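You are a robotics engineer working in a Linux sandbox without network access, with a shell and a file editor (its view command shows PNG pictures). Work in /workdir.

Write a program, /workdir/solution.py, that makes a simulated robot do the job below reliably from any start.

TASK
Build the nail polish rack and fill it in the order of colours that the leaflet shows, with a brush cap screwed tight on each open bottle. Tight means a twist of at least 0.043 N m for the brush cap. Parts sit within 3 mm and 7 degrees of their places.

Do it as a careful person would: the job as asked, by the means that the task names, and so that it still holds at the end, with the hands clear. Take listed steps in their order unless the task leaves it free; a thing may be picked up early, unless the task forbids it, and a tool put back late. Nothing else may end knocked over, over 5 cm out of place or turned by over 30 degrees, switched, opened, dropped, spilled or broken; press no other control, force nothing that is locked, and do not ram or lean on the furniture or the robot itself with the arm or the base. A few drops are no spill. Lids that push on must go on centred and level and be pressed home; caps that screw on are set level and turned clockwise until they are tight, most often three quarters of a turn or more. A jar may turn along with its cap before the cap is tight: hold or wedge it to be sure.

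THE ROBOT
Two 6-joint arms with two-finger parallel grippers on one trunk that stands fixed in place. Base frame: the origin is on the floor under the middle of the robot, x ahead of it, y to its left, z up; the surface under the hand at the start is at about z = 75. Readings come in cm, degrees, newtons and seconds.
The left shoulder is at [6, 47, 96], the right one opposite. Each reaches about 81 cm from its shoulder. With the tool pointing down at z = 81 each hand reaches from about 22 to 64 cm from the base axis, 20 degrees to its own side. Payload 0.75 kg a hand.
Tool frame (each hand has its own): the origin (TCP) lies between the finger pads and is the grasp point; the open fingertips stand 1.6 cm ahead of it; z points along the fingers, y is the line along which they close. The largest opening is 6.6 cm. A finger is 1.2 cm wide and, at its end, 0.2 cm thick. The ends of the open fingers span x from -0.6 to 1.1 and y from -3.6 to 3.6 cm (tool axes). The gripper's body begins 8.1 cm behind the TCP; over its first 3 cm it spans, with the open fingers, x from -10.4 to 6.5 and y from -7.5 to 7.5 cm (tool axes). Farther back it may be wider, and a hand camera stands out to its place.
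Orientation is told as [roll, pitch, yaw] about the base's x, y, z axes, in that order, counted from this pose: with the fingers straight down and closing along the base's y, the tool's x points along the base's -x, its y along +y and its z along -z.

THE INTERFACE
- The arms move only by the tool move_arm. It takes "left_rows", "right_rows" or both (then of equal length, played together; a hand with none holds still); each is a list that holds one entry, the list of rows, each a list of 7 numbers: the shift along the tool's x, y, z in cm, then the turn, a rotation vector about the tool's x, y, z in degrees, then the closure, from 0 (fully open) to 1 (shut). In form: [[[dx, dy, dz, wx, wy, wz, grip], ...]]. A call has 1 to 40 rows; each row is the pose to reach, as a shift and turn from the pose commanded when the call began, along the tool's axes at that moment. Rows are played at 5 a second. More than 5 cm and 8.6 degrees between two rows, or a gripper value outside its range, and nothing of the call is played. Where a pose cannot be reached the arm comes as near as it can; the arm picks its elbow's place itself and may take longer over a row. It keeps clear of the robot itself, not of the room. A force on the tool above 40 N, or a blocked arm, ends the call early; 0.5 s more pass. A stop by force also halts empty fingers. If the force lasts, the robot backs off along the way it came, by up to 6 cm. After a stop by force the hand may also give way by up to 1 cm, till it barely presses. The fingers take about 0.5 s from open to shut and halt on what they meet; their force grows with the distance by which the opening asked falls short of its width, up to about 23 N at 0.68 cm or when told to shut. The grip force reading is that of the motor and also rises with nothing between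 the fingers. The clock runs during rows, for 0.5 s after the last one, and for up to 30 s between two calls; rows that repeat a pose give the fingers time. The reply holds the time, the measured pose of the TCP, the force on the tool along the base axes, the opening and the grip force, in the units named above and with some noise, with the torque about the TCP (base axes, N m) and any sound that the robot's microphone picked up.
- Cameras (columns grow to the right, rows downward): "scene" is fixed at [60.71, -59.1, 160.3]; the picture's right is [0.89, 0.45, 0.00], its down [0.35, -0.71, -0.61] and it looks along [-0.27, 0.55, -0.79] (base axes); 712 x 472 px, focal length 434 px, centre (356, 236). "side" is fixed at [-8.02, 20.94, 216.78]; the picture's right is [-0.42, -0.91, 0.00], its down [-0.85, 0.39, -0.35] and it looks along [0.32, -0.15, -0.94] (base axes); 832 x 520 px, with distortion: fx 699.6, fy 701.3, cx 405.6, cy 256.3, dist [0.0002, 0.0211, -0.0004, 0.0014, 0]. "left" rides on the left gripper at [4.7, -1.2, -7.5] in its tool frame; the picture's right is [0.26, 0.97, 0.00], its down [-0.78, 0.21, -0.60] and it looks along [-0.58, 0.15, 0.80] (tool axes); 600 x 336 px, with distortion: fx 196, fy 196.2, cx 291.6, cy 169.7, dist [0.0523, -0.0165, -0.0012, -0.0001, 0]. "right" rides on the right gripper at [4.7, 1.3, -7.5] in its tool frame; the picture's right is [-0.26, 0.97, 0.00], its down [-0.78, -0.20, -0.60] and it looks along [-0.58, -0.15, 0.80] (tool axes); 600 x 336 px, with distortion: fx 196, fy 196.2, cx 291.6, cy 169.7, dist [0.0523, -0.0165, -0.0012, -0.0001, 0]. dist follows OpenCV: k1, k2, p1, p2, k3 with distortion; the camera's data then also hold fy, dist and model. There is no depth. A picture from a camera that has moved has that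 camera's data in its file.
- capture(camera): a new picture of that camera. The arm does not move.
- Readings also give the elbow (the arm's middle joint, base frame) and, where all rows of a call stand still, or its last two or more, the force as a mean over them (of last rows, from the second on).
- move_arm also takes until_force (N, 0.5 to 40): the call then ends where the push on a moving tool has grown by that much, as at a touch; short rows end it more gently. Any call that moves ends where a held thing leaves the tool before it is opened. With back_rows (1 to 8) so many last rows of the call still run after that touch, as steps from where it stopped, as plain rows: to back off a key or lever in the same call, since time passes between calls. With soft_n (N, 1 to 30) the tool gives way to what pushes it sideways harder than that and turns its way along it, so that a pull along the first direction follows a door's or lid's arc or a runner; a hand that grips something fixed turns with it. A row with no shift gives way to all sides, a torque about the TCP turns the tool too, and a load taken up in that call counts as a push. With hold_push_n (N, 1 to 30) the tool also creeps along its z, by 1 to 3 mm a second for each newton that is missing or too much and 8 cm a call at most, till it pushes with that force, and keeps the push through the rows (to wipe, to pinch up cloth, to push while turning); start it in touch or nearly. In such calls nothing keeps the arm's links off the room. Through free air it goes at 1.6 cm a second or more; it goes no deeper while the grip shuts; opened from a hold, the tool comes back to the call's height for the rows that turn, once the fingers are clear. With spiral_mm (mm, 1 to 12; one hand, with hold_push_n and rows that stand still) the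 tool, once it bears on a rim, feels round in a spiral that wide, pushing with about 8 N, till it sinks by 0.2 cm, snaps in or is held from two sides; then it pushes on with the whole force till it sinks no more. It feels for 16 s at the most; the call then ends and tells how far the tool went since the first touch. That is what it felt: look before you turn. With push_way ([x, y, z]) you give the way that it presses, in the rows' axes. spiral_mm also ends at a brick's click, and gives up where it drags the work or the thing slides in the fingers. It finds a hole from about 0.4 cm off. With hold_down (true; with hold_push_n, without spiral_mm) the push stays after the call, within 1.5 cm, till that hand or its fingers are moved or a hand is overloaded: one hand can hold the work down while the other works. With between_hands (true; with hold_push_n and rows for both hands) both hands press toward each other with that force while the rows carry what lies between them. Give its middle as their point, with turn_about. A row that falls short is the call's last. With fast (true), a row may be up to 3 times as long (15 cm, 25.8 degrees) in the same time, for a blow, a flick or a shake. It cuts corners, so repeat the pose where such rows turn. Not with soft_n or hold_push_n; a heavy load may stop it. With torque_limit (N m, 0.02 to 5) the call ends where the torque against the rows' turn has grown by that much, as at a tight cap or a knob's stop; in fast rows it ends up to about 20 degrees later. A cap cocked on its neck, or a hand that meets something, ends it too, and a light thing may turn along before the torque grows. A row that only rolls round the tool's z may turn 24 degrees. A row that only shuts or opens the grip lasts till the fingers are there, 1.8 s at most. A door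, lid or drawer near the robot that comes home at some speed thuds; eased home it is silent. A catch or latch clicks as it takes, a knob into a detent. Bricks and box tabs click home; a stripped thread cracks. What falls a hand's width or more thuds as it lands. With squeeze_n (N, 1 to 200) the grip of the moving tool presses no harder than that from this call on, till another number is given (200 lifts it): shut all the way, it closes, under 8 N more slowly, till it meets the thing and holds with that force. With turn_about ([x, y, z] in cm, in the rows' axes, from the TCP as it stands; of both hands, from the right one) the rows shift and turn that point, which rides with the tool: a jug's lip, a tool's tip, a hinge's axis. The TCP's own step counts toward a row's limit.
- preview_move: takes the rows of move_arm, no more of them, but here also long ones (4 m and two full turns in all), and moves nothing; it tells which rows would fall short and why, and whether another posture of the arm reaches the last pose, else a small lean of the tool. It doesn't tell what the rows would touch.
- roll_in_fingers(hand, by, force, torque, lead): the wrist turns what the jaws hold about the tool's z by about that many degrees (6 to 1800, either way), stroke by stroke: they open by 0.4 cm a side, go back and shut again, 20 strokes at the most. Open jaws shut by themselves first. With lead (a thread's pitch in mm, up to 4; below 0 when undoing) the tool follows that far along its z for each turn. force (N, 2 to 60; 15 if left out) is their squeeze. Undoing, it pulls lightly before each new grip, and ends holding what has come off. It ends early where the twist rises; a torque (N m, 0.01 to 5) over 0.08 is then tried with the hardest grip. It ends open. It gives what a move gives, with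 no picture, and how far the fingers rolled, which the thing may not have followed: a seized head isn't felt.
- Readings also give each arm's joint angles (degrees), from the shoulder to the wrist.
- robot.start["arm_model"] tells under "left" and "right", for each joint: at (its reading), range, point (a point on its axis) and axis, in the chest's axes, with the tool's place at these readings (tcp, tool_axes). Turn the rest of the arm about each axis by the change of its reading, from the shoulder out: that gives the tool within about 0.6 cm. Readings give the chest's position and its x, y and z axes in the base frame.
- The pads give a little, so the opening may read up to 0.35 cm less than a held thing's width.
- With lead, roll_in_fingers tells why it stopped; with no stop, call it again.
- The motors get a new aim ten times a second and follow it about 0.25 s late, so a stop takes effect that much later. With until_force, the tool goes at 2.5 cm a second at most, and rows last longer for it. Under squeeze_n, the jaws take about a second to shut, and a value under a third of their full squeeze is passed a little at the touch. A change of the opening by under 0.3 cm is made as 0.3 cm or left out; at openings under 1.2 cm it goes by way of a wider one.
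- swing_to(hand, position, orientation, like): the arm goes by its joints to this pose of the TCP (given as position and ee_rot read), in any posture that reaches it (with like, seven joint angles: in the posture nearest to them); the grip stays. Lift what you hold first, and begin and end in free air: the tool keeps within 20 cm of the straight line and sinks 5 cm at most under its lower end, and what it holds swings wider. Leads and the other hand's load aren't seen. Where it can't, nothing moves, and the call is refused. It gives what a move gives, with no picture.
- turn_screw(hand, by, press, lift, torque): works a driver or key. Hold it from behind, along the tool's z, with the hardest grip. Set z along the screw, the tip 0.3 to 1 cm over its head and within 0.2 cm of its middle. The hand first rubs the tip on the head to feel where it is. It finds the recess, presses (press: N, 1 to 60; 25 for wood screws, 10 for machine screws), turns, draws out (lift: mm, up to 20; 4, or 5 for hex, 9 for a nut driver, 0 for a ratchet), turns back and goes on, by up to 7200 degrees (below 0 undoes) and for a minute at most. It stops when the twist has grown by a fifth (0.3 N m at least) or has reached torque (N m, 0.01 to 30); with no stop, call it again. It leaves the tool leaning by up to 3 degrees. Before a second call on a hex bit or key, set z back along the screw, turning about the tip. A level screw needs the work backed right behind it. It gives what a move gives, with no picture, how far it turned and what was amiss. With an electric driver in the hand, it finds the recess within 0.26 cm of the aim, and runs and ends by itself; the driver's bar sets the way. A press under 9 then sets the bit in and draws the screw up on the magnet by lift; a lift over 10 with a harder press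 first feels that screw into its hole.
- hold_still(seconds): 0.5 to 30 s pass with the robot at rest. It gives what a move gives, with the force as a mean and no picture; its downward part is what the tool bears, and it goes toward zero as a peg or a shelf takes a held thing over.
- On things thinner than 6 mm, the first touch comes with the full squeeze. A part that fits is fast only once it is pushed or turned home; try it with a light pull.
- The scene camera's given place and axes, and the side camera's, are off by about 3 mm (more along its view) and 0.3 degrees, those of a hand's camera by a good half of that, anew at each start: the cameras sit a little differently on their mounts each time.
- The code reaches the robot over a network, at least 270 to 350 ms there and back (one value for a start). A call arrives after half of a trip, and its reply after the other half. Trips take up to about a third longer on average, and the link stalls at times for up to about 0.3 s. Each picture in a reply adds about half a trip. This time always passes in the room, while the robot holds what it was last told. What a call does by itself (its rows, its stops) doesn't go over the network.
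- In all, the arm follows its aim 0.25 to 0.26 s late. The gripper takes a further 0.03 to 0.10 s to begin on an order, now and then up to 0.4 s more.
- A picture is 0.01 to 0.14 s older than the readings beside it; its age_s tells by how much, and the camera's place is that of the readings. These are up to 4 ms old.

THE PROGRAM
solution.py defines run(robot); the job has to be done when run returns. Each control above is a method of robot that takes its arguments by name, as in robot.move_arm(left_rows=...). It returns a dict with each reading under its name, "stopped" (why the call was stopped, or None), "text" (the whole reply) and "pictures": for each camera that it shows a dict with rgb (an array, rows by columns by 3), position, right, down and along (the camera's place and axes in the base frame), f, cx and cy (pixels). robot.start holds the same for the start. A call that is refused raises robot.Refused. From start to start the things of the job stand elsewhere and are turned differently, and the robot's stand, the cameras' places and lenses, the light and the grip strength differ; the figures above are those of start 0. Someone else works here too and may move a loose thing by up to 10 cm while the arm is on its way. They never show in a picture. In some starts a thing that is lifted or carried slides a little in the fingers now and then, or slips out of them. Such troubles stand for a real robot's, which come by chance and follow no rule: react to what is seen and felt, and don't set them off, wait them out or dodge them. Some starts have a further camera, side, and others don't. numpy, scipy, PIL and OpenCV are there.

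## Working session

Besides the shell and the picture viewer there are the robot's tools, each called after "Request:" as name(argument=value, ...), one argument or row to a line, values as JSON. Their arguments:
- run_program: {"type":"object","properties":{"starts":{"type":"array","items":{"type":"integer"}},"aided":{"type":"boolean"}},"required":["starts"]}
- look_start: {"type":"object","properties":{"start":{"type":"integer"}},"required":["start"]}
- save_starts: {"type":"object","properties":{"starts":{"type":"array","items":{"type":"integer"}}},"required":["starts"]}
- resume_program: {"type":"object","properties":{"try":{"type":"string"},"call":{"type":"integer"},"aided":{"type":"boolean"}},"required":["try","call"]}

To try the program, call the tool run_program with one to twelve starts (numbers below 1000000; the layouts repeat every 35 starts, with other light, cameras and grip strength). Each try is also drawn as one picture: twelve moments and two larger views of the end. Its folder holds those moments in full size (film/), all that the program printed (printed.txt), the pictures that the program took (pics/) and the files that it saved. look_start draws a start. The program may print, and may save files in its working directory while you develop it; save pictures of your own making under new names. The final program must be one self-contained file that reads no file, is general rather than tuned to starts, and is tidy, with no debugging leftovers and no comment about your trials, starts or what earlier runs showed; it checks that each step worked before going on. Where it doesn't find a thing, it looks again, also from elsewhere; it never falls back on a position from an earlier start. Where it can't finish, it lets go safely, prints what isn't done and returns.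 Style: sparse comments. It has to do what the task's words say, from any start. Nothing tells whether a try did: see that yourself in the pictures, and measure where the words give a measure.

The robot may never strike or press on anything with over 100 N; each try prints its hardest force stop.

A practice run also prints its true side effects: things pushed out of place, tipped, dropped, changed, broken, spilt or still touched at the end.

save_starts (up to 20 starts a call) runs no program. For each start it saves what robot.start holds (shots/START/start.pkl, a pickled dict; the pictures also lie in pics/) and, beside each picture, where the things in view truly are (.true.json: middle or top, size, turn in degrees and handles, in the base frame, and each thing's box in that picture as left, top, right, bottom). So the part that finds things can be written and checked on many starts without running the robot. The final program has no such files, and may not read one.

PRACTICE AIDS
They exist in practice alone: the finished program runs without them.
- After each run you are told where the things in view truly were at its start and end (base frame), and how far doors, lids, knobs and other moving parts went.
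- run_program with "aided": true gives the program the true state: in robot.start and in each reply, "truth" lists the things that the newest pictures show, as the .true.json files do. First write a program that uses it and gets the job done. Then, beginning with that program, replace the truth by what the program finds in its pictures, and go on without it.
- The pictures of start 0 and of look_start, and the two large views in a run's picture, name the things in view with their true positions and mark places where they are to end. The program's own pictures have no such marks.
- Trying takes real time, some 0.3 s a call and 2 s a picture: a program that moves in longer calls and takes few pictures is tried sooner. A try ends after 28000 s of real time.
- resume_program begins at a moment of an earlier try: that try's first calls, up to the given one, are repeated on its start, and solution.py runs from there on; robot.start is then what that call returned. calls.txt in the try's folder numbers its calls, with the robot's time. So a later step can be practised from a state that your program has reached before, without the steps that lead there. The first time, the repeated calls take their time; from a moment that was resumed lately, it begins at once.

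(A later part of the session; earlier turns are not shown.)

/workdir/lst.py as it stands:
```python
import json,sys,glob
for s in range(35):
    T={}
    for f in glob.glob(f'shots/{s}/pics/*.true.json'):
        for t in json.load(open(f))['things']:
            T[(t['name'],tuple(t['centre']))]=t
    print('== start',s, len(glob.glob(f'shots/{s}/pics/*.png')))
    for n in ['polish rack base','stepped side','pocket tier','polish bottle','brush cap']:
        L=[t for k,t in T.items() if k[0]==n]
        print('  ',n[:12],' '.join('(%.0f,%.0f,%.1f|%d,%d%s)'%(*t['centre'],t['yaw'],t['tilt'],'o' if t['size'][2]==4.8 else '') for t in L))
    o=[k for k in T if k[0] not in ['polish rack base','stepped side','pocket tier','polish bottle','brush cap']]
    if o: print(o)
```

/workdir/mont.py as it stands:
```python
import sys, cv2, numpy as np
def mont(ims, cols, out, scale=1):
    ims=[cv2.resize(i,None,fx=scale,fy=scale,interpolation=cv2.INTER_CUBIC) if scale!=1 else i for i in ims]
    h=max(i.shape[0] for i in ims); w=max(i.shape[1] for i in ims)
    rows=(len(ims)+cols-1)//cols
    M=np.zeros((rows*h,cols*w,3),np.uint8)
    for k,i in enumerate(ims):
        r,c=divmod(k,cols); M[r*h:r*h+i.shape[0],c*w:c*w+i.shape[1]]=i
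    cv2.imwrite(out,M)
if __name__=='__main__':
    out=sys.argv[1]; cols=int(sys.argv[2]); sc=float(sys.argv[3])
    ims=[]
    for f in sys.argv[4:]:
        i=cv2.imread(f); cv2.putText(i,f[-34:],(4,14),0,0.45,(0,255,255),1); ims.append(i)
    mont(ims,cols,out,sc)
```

View /workdir/v/a.png

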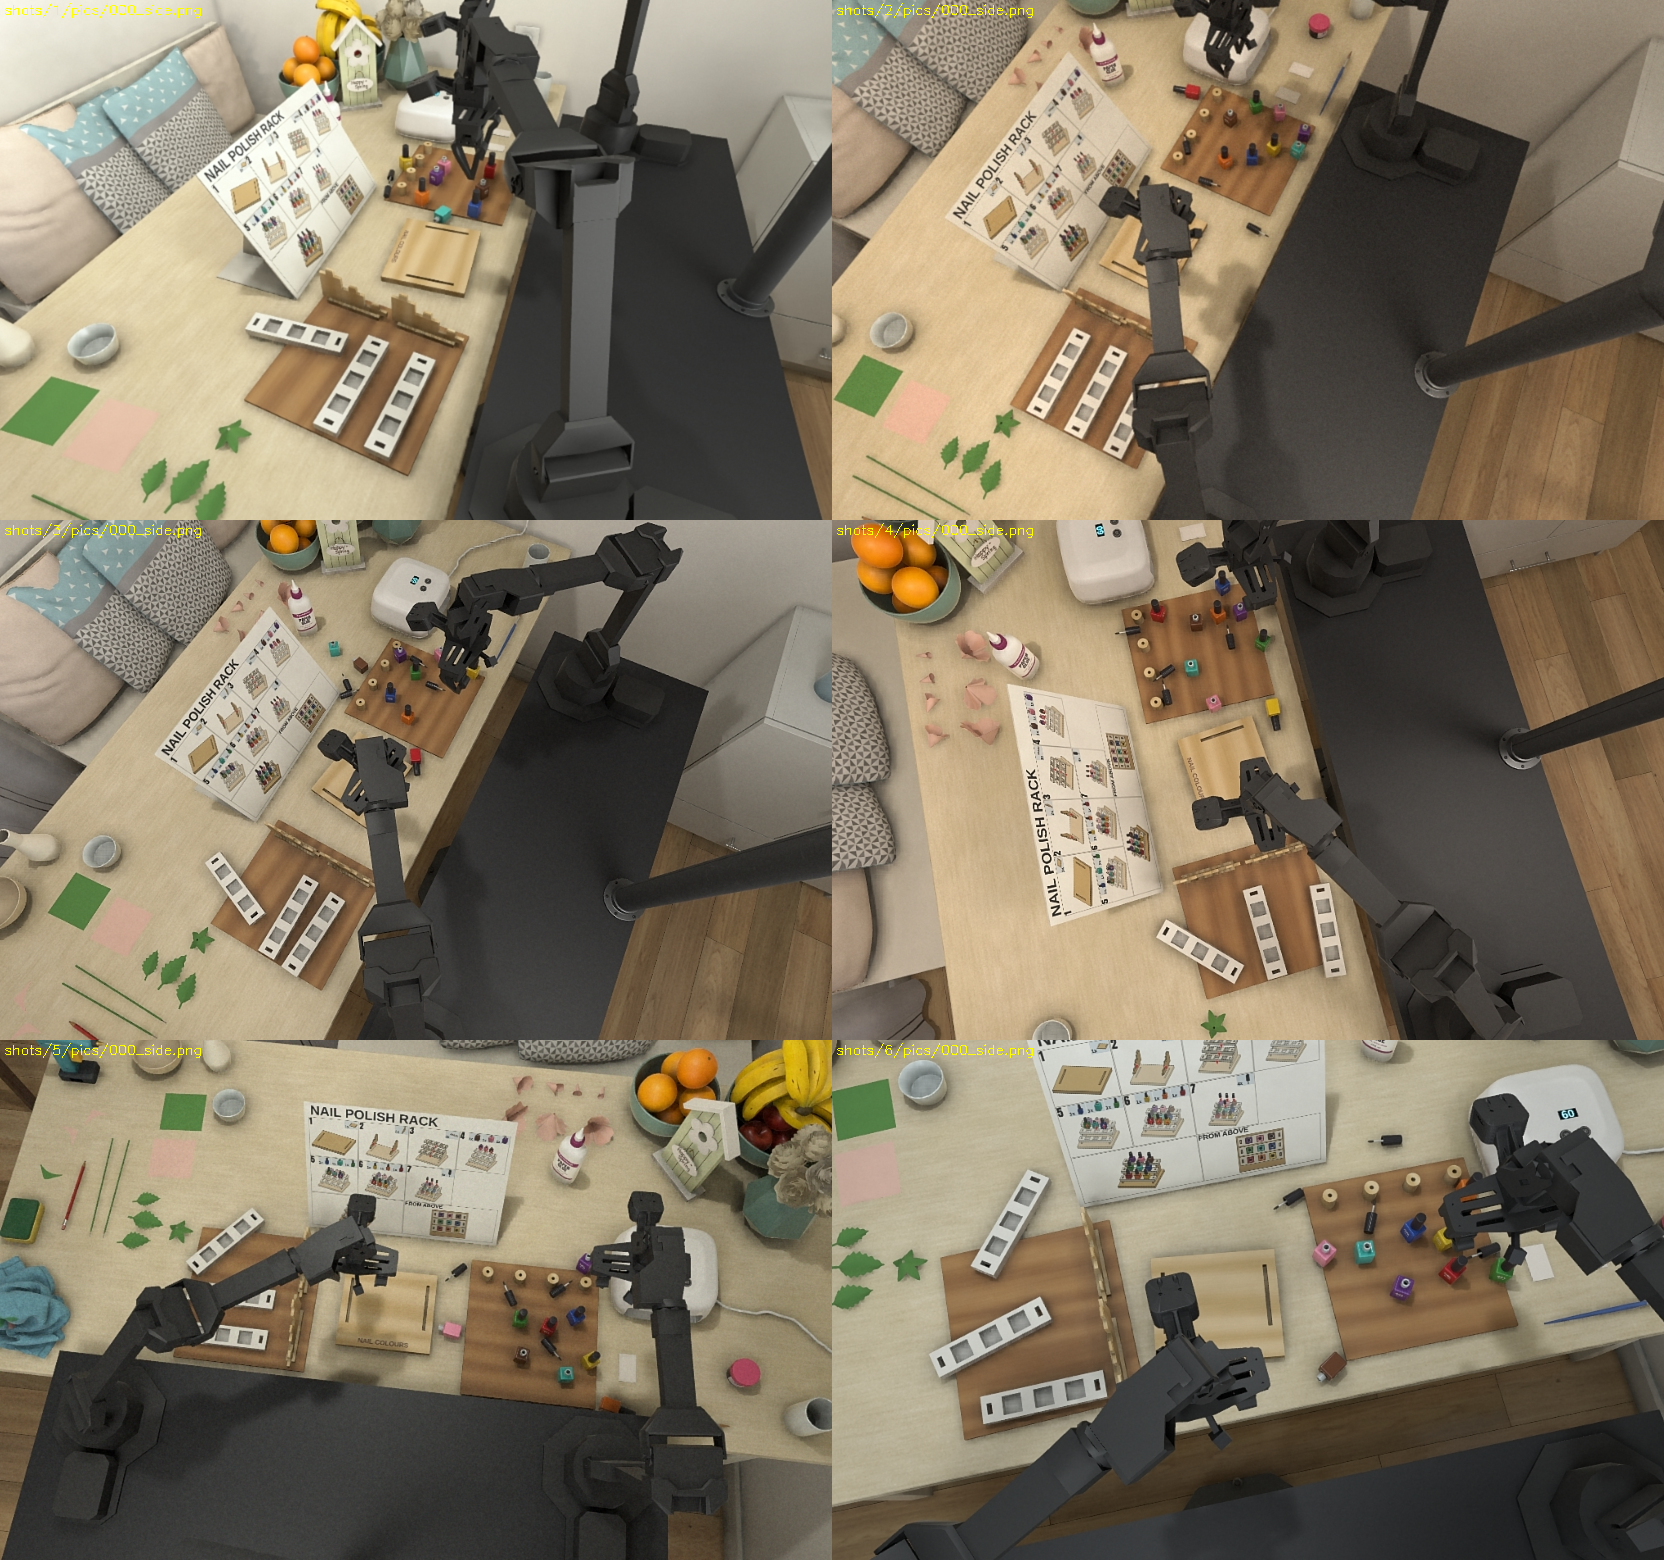

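View /workdir/v/b.png

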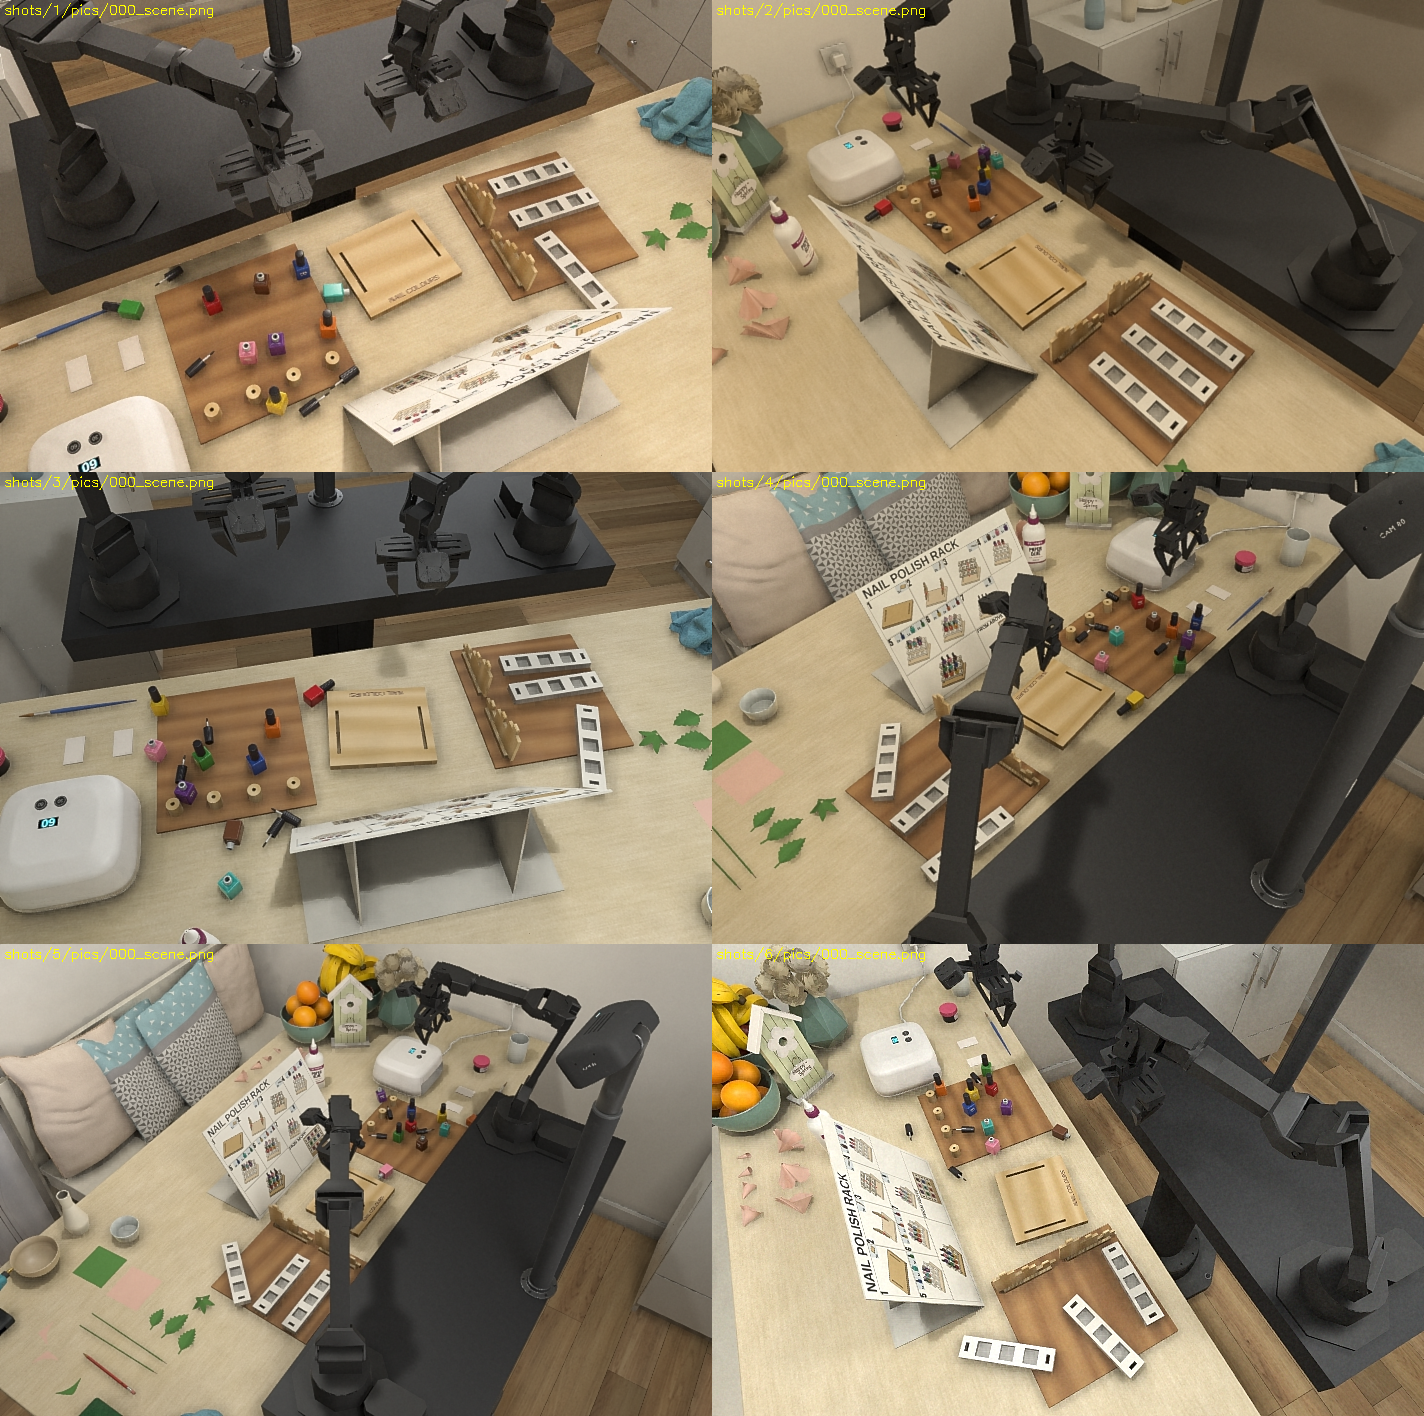

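```bash
cd /workdir; python3 lst.py | tail -n +79 | cut -c1-260; ls shots/*/pics/000_side.png | wc -l
```

```text
== start 13 4
   polish rack  (53,6,75.7|-109,0)
   stepped side (42,24,80.1|-90,0) (57,24,80.1|-90,0)
   pocket tier (40,40,76.4|-90,0) (49,40,76.4|-90,0) (63,41,76.4|-121,0)
   polish bottl (48,-30,79.1|-61,0) (51,-11,79.1|74,0) (37,-29,79.1|8,0) (53,-43,76.3|-153,90) (36,-14,78.0|122,0o) (54,-24,79.1|-111,0) (59,-37,78.0|-95,0o) (64,-26,78.0|4,0o) (58,-30,78.0|-18,0o)
   brush cap (58,-11,76.5|-139,92)
== start 14 4
   polish rack  (50,3,75.7|-102,0)
   stepped side (38,20,80.1|-92,0) (53,20,80.1|-92,0)
   pocket tier (36,36,76.4|-92,0) (45,35,76.4|-92,0) (54,35,76.4|-92,0)
   polish bottl (48,-12,76.3|67,90) (34,-30,79.1|132,0) (52,-32,79.1|-121,0) (43,-27,79.1|-15,0) (34,-25,78.0|-44,0o) (44,-34,79.1|149,0) (43,-41,78.0|176,0o) (32,-45,77.7|133,15o) (53,-40,78.0|-91,0o)
   brush cap (55,-13,75.9|153,92)
== start 15 4
   polish rack  (44,8,75.7|-83,0)
   stepped side (37,24,80.1|-90,0) (52,24,80.1|-90,0)
   pocket tier (35,40,76.4|-90,0) (44,36,76.4|-96,0) (60,40,76.4|-177,4)
   polish bottl (38,-28,79.1|104,0) (37,-12,79.1|35,0) (37,-22,79.1|-146,0) (34,-31,79.1|12,0) (30,-9,77.8|-138,16o) (36,-38,79.1|176,0) (43,-33,78.0|45,0o) (50,-34,78.0|-76,0o) (43,-17,78.0|-16,0o)
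   brush cap (60,3,75.9|139,92)
== start 16 4
   polish rack  (50,2,75.7|-88,0)
   stepped side (42,19,80.1|-86,0) (57,20,80.1|-86,0)
   pocket tier (38,40,76.4|-114,0) (49,36,76.4|94,0) (64,35,76.4|-4,3)
   polish bottl (46,-29,79.1|-104,0) (54,-32,79.1|147,0) (70,-27,76.3|-109,90) (40,-33,79.1|-105,0) (48,-38,78.0|148,0o) (36,-15,79.1|-32,0) (39,-41,78.0|4,0o) (54,-38,78.0|145,0o) (43,-45,77.4|10,0o)
   brush cap (64,-10,75.9|-39,92)
== start 17 4
   polish rack  (46,4,75.7|-95,0)
   stepped side (36,25,80.1|-90,0) (51,25,80.1|-90,0)
   pocket tier (31,47,76.4|89,0) (43,47,76.4|-73,0) (59,38,76.4|101,9)
   polish bottl (41,-18,79.1|78,0) (31,-5,76.3|-93,90) (44,-11,79.1|-77,0) (27,-44,76.3|-14,90) (52,-29,78.0|-70,0o) (43,-33,79.1|35,0) (60,-30,77.7|-138,14o) (47,-27,78.0|-19,0o) (35,-37,78.0|-139,0o)
   brush cap (53,-12,76.5|-164,92)
== start 18 4
   polish rack  (43,13,75.7|94,0)
   stepped side (37,29,80.1|-88,0) (53,30,80.1|-88,0)
   pocket tier (36,51,76.4|82,0) (44,44,76.4|-88,0) (65,37,76.2|2,2)
   polish bottl (34,-14,79.1|169,0) (60,-24,78.5|65,0) (34,-21,79.1|53,0) (47,-9,79.1|171,0) (37,-2,76.3|-23,90o) (43,-17,79.1|-18,0) (31,-31,78.0|-150,0o) (30,-2,76.3|5,90o) (48,-26,78.0|66,0o)
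   brush cap (50,-2,75.9|-124,92)
== start 19 4
   polish rack  (43,6,75.7|-87,0)
   stepped side (37,24,80.1|-90,0) (52,24,80.1|-90,0)
   pocket tier (35,47,76.4|102,0) (44,40,76.4|-90,0) (59,36,76.4|-4,0)
   polish bottl (36,-13,79.1|88,0) (59,-37,79.1|144,0) (31,-34,79.1|18,0) (54,-23,79.1|-29,0) (34,-19,78.0|-2,0o) (40,-21,79.1|-123,0) (41,-40,77.7|-67,21o) (30,-20,78.0|107,0o) (44,-26,78.0|169,0o)
   brush cap (56,-8,75.9|-77,92)
== start 20 4
   polish rack  (44,-6,75.7|-91,0)
   stepped side (38,16,80.1|-92,0) (53,16,80.1|-92,0)
   pocket tier (38,35,76.4|-94,0) (45,31,76.4|-92,0) (56,32,76.4|109,0)
   polish bottl (36,-24,79.1|-52,0) (64,-41,76.3|146,90) (27,-54,76.3|-33,90) (47,-29,79.1|148,0) (32,-37,78.0|-150,0o) (33,-42,79.1|-144,0) (46,-48,78.0|-164,0o) (30,-30,78.0|178,0o) (51,-39,78.0|-4,0o)
   brush cap (59,-17,75.9|-105,92)
== start 21 4
   polish rack  (38,5,75.7|-74,0)
   stepped side (32,24,80.1|-88,0) (48,25,80.1|-88,0)
   pocket tier (29,44,76.4|-74,0) (39,40,76.4|-88,0) (49,37,76.4|-97,0)
   polish bottl (45,-20,79.1|13,0) (51,-24,79.1|-112,0) (32,-37,79.1|-2,0) (40,-7,76.9|-90,79) (32,-23,78.0|94,0o) (47,-28,79.1|5,0) (37,-26,78.0|130,0o) (31,-11,78.0|-45,0o) (42,-36,78.0|-88,0o)
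   brush cap (55,-13,75.9|-75,92)
== start 22 4
   polish rack  (45,-1,75.7|-4,0)
   stepped side (32,20,80.1|-90,0) (47,20,80.1|-90,0)
   pocket tier (29,42,76.4|112,0) (39,34,76.4|-90,0) (59,30,76.2|-148,3)
   polish bottl (41,-12,76.3|-123,90) (28,-36,79.1|-2,0) (32,-26,79.1|-105,0) (59,-29,76.3|-89,90) (46,-38,78.0|-81,0o) (35,-34,79.1|-7,0) (33,-44,77.8|128,20o) (25,-31,78.0|20,0o) (38,-14,77.6|163,18o)
   brush cap (51,-16,76.5|53,92)
== start 23 4
   polish rack  (42,7,75.7|-3,0)
   stepped side (37,24,80.1|-90,0) (52,24,80.1|-90,0)
   pocket tier (35,40,76.4|-90,0) (42,46,76.4|-96,0) (55,43,76.4|-142,0)
   polish bottl (50,-11,79.1|-75,0) (45,-12,79.1|176,0) (43,-20,79.1|156,0) (65,-24,76.3|166,90) (32,-32,78.0|25,0o) (32,-43,76.3|-26,90) (26,-25,76.3|-81,90o) (40,-13,78.0|-43,0o) (34,-12,78.0|-21,0o)
   brush cap (59,-8,75.9|142,92)
== start 24 4
   polish rack  (48,9,75.7|-102,0)
   stepped side (36,26,80.1|-90,0) (51,26,80.1|-90,0)
   pocket tier (33,48,76.4|80,0) (43,41,76.4|-90,0) (56,39,76.4|-154,0)
   polish bottl (44,-31,79.1|-90,0) (46,-6,76.3|131,90) (39,-38,79.1|-166,0) (46,-39,79.1|-103,0) (45,-21,78.0|131,0o) (49,-31,79.1|-26,0) (30,-21,78.0|85,0o) (39,-26,78.0|-173,0o) (33,-15,78.0|-2,0o)
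   brush cap (54,-8,75.9|-57,92)
== start 25 4
   polish rack  (44,-4,75.7|-98,0)
   stepped side (37,16,80.1|-90,0) (52,16,80.1|-90,0)
   pocket tier (37,35,76.4|97,0) (44,31,76.4|-90,0) (61,28,76.3|159,3)
   polish bottl (65,-37,76.3|-84,90) (54,-43,79.1|-82,0) (38,-32,79.1|-61,0) (52,-47,79.1|-106,0) (36,-19,77.6|30,20o) (44,-41,79.1|-164,0) (32,-30,78.0|-169,0o) (32,-48,78.0|138,0o) (36,-40,78.0|4,0o)
   brush cap (48,-19,75.9|-45,92)
== start 26 4
   polish rack  (48,-9,75.7|-101,0)
   stepped side (41,10,80.1|-89,0) (57,10,80.1|-89,0)
   pocket tier (39,25,76.4|-89,0) (50,25,76.4|83,0) (66,26,76.3|51,4)
   polish bottl (55,-35,79.1|1,0) (42,-22,76.8|-98,81) (50,-35,79.1|94,0) (47,-53,79.1|29,0) (51,-40,78.0|-168,0o) (45,-21,77.5|-143,69) (39,-44,78.0|-171,0o) (63,-41,78.0|-100,0o) (58,-50,78.0|109,0o)
   brush cap (65,-15,75.9|-31,92)
== start 27 4
   polish rack  (47,12,75.7|-75,0)
   stepped side (38,30,80.1|-86,0) (53,31,80.1|-86,0)
   pocket tier (35,45,76.4|-86,0) (44,46,76.4|-86,0) (56,43,76.4|86,0)
   polish bottl (46,-12,79.1|-62,0) (39,-6,79.1|109,0) (34,-20,79.1|-90,0) (36,-33,79.1|-129,0) (44,-30,78.0|-80,0o) (46,-21,79.1|-144,0) (51,-19,78.0|-45,0o) (31,-6,78.0|-3,0o) (26,-32,76.3|-158,90o)
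   brush cap (60,-6,76.5|35,105)
== start 28 4
   polish rack  (44,-5,75.7|-92,0)
   stepped side (31,12,80.1|-90,0) (46,12,80.1|-90,0)
   pocket tier (30,32,76.4|-96,0) (38,27,76.4|-90,0) (56,28,76.3|150,3)
   polish bottl (45,-44,79.1|107,0) (33,-20,76.3|-180,90) (49,-46,79.1|27,0) (48,-38,79.1|151,0) (28,-35,78.0|-19,0o) (30,-42,79.1|47,0) (25,-51,78.0|8,0o) (31,-55,77.7|146,23o) (45,-27,78.0|118,0o)
   brush cap (53,-30,76.5|-135,92)
== start 29 4
   polish rack  (44,4,75.7|-88,0)
   stepped side (32,20,80.1|-87,0) (48,21,80.1|-87,0)
   pocket tier (31,37,76.4|95,0) (39,35,76.4|-87,0) (53,39,76.4|-16,0)
   polish bottl (59,-45,76.3|63,90) (37,-37,79.1|-96,0) (40,-16,79.1|72,0) (35,-19,79.1|-176,0) (21,-32,76.3|-108,90o) (30,-26,79.1|135,0) (31,-42,78.0|-54,0o) (30,-17,78.0|-46,0o) (48,-41,78.0|-78,0o)
   brush cap (57,-16,75.9|18,92)
== start 30 4
   polish rack  (43,-3,75.7|2,0)
   stepped side (39,16,80.1|-91,0) (54,16,80.1|-91,0)
   pocket tier (36,29,76.4|-93,0) (46,31,76.4|-91,0) (58,29,76.4|110,0)
   polish bottl (45,-28,79.1|-169,0) (32,-21,79.1|-125,0) (53,-41,79.1|-178,0) (31,-54,76.3|-87,90) (46,-48,78.0|94,0o) (40,-28,79.1|139,0) (37,-50,77.7|-46,14o) (51,-34,78.0|90,0o) (34,-33,78.0|35,0o)
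   brush cap (60,-19,75.9|32,92)
== start 31 4
   polish rack  (45,-2,75.7|-84,0)
   stepped side (33,15,80.1|-90,0) (48,15,80.1|-90,0)
   pocket tier (31,30,76.4|-90,0) (40,30,76.4|-90,0) (57,33,76.3|-145,3)
   polish bottl (59,-37,76.3|-76,90) (44,-42,79.1|18,0) (35,-28,79.1|-119,0) (37,-48,79.1|-47,0) (43,-22,78.0|-114,0o) (27,-29,79.1|21,0) (22,-33,76.3|-36,90o) (27,-17,76.3|-164,90o) (49,-35,78.0|75,0o)
   brush cap (51,-18,75.9|72,92)
== start 32 4
   polish rack  (39,1,75.7|-117,0)
   stepped side (31,21,80.1|-89,0) (46,21,80.1|-89,0)
   pocket tier (30,32,76.4|73,0) (41,45,76.4|-75,0) (50,35,76.4|-85,0)
   polish bottl (41,-17,79.1|178,0) (40,-40,79.1|72,0) (30,-11,76.3|16,90) (53,-42,79.1|-134,0) (37,-24,78.0|66,0o) (48,-36,79.1|-99,0) (31,-32,78.0|61,0o) (58,-37,76.3|90,90o) (28,-47,76.3|-87,90o)
   brush cap (58,-21,75.9|-171,92)
== start 33 4
   polish rack  (38,12,75.7|-93,0)
   stepped side (32,30,80.1|-90,0) (47,30,80.1|-90,0)
   pocket tier (30,44,76.4|-90,0) (39,44,76.4|-90,0) (57,38,76.3|0,3)
   polish bottl (44,-33,79.1|56,0) (27,-12,79.1|-86,0) (41,-9,79.1|-97,0) (36,-1,76.8|-30,82) (32,-13,78.0|-46,0o) (33,-41,76.6|2,90) (35,-27,78.0|125,0o) (25,-3,76.3|-160,90o) (41,-24,78.0|-173,0o)
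   brush cap (50,1,75.9|-144,92)
== start 34 4
   polish rack  (43,5,75.7|177,0)
   stepped side (37,24,80.1|-90,0) (52,24,80.1|-90,0)
   pocket tier (35,40,76.4|-90,0) (46,37,76.4|-99,0) (61,44,76.3|-9,3)
   polish bottl (43,-32,79.1|137,0) (44,-7,76.3|128,90) (58,-38,79.1|159,0) (43,-18,79.1|171,0) (36,-19,78.0|82,0o) (24,-18,76.3|-11,90) (26,-24,76.3|72,90o) (28,-10,77.6|150,17o) (59,-29,78.0|-104,0o)
   brush cap (51,-11,76.5|98,93)
35
```

```bash
cd /workdir; cat > dev.py <<'E'
import pickle, json, glob, numpy as np, cv2
def load(s): return pickle.load(open(f'/workdir/shots/{s}/start.pkl','rb'))
def truth(s):
    T={}
    for f in glob.glob(f'/workdir/shots/{s}/pics/*.true.json'):
        for t in json.load(open(f))['things']:
            T[(t['name'],tuple(t['centre']))]=t
    return list(T.values())
def proj(p,P):
    P=np.asarray(P,float); d=P-np.asarray(p['position'])
    z=d@np.asarray(p['along']); x=d@np.asarray(p['right'])/z; y=d@np.asarray(p['down'])/z
    if 'dist' in p:
        k1,k2,p1,p2,k3=p['dist']; r2=x*x+y*y; g=1+k1*r2+k2*r2*r2+k3*r2**3
        x,y=x*g+2*p1*x*y+p2*(r2+2*x*x), y*g+p1*(r2+2*y*y)+2*p2*x*y
    return np.stack([p['cx']+p['f']*x,p['cy']+p.get('fy',p['f'])*y],-1)
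def rect(p,z,x0,x1,y0,y1,res):
    xs=np.arange(x1,x0,-1/res); ys=np.arange(y1,y0,-1/res)
    X,Y=np.meshgrid(xs,ys,indexing='ij')
    uv=proj(p,np.stack([X,Y,np.full_like(X,z)],-1)).astype(np.float32)
    return cv2.remap(np.ascontiguousarray(p['rgb'][...,::-1]),uv[...,0],uv[...,1],cv2.INTER_CUBIC)
E
python3 -c "
from dev import *
from mont import mont
for s in range(35):
    d=load(s); print(s,[(c,np.round(p['position']).astype(int).tolist(),round(p['f']),p['rgb'].shape[:2]) for c,p in d['pictures'].items() if c in('scene','side')], round(d['pictures']['left']['f']), d['pictures']['left']['rgb'].shape[:2],d['left_elbow'][2], d['arm_model']['left']['point'][1], d['chest position'])
"
```

```text
0 [('scene', [61, -59, 160], 434, (472, 712)), ('side', [-8, 21, 217], 700, (520, 832))] 196 (336, 600) 119.59 [6.0, 47.0, 0.0] [-0.01, 0.0, 95.99]
1 [('scene', [89, -33, 171], 588, (472, 712)), ('side', [16, 75, 148], 482, (520, 832))] 196 (336, 600) 120.2 [6.0, 47.0, 0.0] [-0.01, -0.01, 95.99]
2 [('scene', [85, 52, 155], 477, (472, 712)), ('side', [9, 28, 184], 503, (520, 832))] 196 (336, 600) 115.41 [6.0, 47.0, 0.0] [-0.01, 0.01, 96.0]
3 [('scene', [106, -18, 166], 562, (472, 712)), ('side', [16, 31, 185], 454, (520, 832))] 196 (336, 600) 119.91 [6.0, 47.0, 0.0] [0.01, 0.0, 96.0]
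4 [('scene', [-28, 61, 183], 648, (472, 712)), ('side', [41, 7, 186], 501, (520, 832))] 196 (336, 600) 113.62 [6.0, 47.0, 0.0] [0.0, -0.0, 95.99]
5 [('scene', [-28, 96, 218], 648, (472, 712)), ('side', [-8, -12, 220], 700, (520, 832))] 196 (336, 600) 114.59 [6.0, 47.0, 0.0] [-0.0, 0.0, 95.99]
6 [('scene', [65, 49, 169], 442, (472, 712)), ('side', [17, 1, 182], 693, (520, 832))] 196 (336, 600) 118.39 [6.0, 47.0, 0.0] [-0.0, 0.0, 96.0]
7 [('scene', [-5, 77, 193], 588, (472, 712)), ('side', [57, -4, 223], 700, (520, 832))] 196 (336, 600) 116.08 [6.0, 47.0, 0.0] [-0.01, -0.01, 95.99]
8 [('scene', [84, -77, 141], 541, (472, 712)), ('side', [7, 12, 189], 546, (520, 832))] 196 (336, 600) 107.79 [6.0, 47.0, 0.0] [-0.02, 0.0, 96.02]
9 [('scene', [104, 1, 174], 584, (472, 712)), ('side', [-2, -26, 216], 700, (520, 832))] 196 (336, 600) 118.0 [6.0, 47.0, 0.0] [-0.0, 0.01, 95.98]
10 [('scene', [64, -77, 154], 510, (472, 712)), ('side', [1, 4, 188], 638, (520, 832))] 196 (336, 600) 113.7 [6.0, 47.0, 0.0] [0.02, 0.0, 96.0]
11 [('scene', [-7, -53, 184], 614, (472, 712)), ('side', [-7, 15, 232], 700, (520, 832))] 196 (336, 600) 125.21 [6.0, 47.0, 0.0] [-0.0, 0.02, 96.01]
12 [('scene', [9, 87, 141], 532, (472, 712)), ('side', [-11, 30, 218], 700, (520, 832))] 196 (336, 600) 121.81 [6.0, 47.0, 0.0] [0.01, -0.01, 96.0]
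13 [('scene', [110, 55, 150], 525, (472, 712)), ('side', [16, 3, 200], 700, (520, 832))] 196 (336, 600) 122.59 [6.0, 47.0, 0.0] [-0.02, -0.0, 96.01]
14 [('scene', [3, 71, 195], 602, (472, 712)), ('side', [87, 0, 214], 700, (520, 832))] 196 (336, 600) 121.91 [6.0, 47.0, 0.0] [0.02, 0.02, 96.0]
15 [('scene', [86, 71, 140], 494, (472, 712)), ('side', [-49, 144, 234], 700, (520, 832))] 196 (336, 600) 120.09 [6.0, 47.0, 0.0] [0.0, -0.0, 96.0]
16 [('scene', [24, -56, 169], 422, (472, 712)), ('side', [71, -1, 187], 625, (520, 832))] 196 (336, 600) 121.42 [6.0, 47.0, 0.0] [-0.01, 0.01, 96.03]
17 [('scene', [81, -41, 175], 482, (472, 712)), ('side', [14, -49, 175], 440, (520, 832))] 196 (336, 600) 122.19 [6.0, 47.0, 0.0] [-0.0, 0.01, 96.01]
18 [('scene', [101, -7, 173], 621, (472, 712)), ('side', [15, 19, 192], 582, (520, 832))] 196 (336, 600) 124.39 [6.0, 47.0, 0.0] [0.0, 0.01, 96.0]
19 [('scene', [52, 82, 155], 432, (472, 712)), ('side', [-5, 40, 216], 665, (520, 832))] 196 (336, 600) 121.79 [6.0, 47.0, 0.0] [0.0, -0.0, 96.01]
20 [('scene', [78, 34, 174], 460, (472, 712)), ('side', [4, 35, 217], 658, (520, 832))] 196 (336, 600) 118.1 [6.0, 47.0, 0.0] [-0.02, 0.0, 95.99]
21 [('scene', [89, 2, 172], 630, (472, 712)), ('side', [-14, 29, 215], 700, (520, 832))] 196 (336, 600) 120.4 [6.0, 47.0, 0.0] [-0.0, -0.01, 96.0]
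22 [('scene', [107, -24, 160], 632, (472, 712)), ('side', [6, 21, 186], 459, (520, 832))] 196 (336, 600) 115.62 [6.0, 47.0, 0.0] [-0.0, -0.01, 95.99]
23 [('scene', [10, -82, 171], 454, (472, 712)), ('side', [-6, -39, 229], 700, (520, 832))] 196 (336, 600) 123.11 [6.0, 47.0, 0.0] [-0.0, 0.0, 96.01]
24 [('scene', [13, 86, 147], 468, (472, 712)), ('side', [45, 21, 224], 613, (520, 832))] 196 (336, 600) 123.0 [6.0, 47.0, 0.0] [-0.0, 0.0, 96.01]
25 [('scene', [14, -83, 138], 521, (472, 712)), ('side', [16, 20, 183], 517, (520, 832))] 196 (336, 600) 117.1 [6.0, 47.0, 0.0] [0.01, 0.01, 96.01]
26 [('scene', [-15, 52, 192], 648, (472, 712)), ('side', [17, -25, 185], 520, (520, 832))] 196 (336, 600) 117.91 [6.0, 47.0, 0.0] [-0.01, -0.01, 95.99]
27 [('scene', [96, 89, 175], 645, (472, 712)), ('side', [-4, 40, 212], 700, (520, 832))] 196 (336, 600) 124.91 [6.0, 47.0, 0.0] [-0.01, 0.0, 95.98]
28 [('scene', [-51, 75, 222], 648, (472, 712)), ('side', [59, -50, 218], 700, (520, 832))] 196 (336, 600) 117.7 [6.0, 47.0, 0.0] [0.03, 0.01, 96.01]
29 [('scene', [81, 48, 169], 448, (472, 712)), ('side', [8, -23, 189], 691, (520, 832))] 196 (336, 600) 121.7 [6.0, 47.0, 0.0] [0.02, 0.01, 96.02]
30 [('scene', [-28, 76, 227], 648, (472, 712)), ('side', [69, 8, 184], 530, (520, 832))] 196 (336, 600) 112.73 [6.0, 47.0, 0.0] [-0.0, -0.01, 96.01]
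31 [('scene', [106, -3, 157], 577, (472, 712)), ('side', [9, -4, 188], 663, (520, 832))] 196 (336, 600) 117.31 [6.0, 47.0, 0.0] [0.0, 0.01, 96.01]
32 [('scene', [72, -69, 151], 460, (472, 712)), ('side', [11, 9, 190], 694, (520, 832))] 196 (336, 600) 123.49 [6.0, 47.0, 0.0] [0.0, -0.01, 95.98]
33 [('scene', [77, -47, 167], 570, (472, 712)), ('side', [-15, 5, 215], 700, (520, 832))] 196 (336, 600) 124.51 [6.0, 47.0, 0.0] [-0.01, 0.0, 96.01]
34 [('scene', [87, 64, 151], 451, (472, 712)), ('side', [4, 16, 220], 700, (520, 832))] 196 (336, 600) 122.18 [6.0, 47.0, 0.0] [0.0, 0.01, 96.01]
```

```bash
cd /workdir; python3 -c "
from dev import *
from mont import mont
ims=[]
for s in range(35):
    d=load(s); T=truth(s)
    c=np.mean([t['centre'] for t in T if t['name']=='polish bottle'],0)
    best=None
    for cam in ('scene','side'):
        p=d['pictures'][cam]; v=np.array(p['position'])-c; D=np.linalg.norm(v)
        n=sum(1 for t in json.load(open(f'shots/{s}/pics/000_{cam}.true.json'))['things'] if t['name']=='polish bottle' and 'box' in t)
        sc=p['f']/D*(v[2]/D)**.5*n**2
        if best is None or sc>best[0]: best=(sc,p)
    im=rect(best[1],76,c[0]-25,c[0]+30,c[1]-28,c[1]+32,9); cv2.putText(im,str(s),(5,25),0,1,(0,0,255),2); ims.append(im)
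mont(ims[:12],3,'v/a.png');mont(ims[12:24],3,'v/b.png');mont(ims[24:],3,'v/c.png')
"
```

```text
(no output)
```

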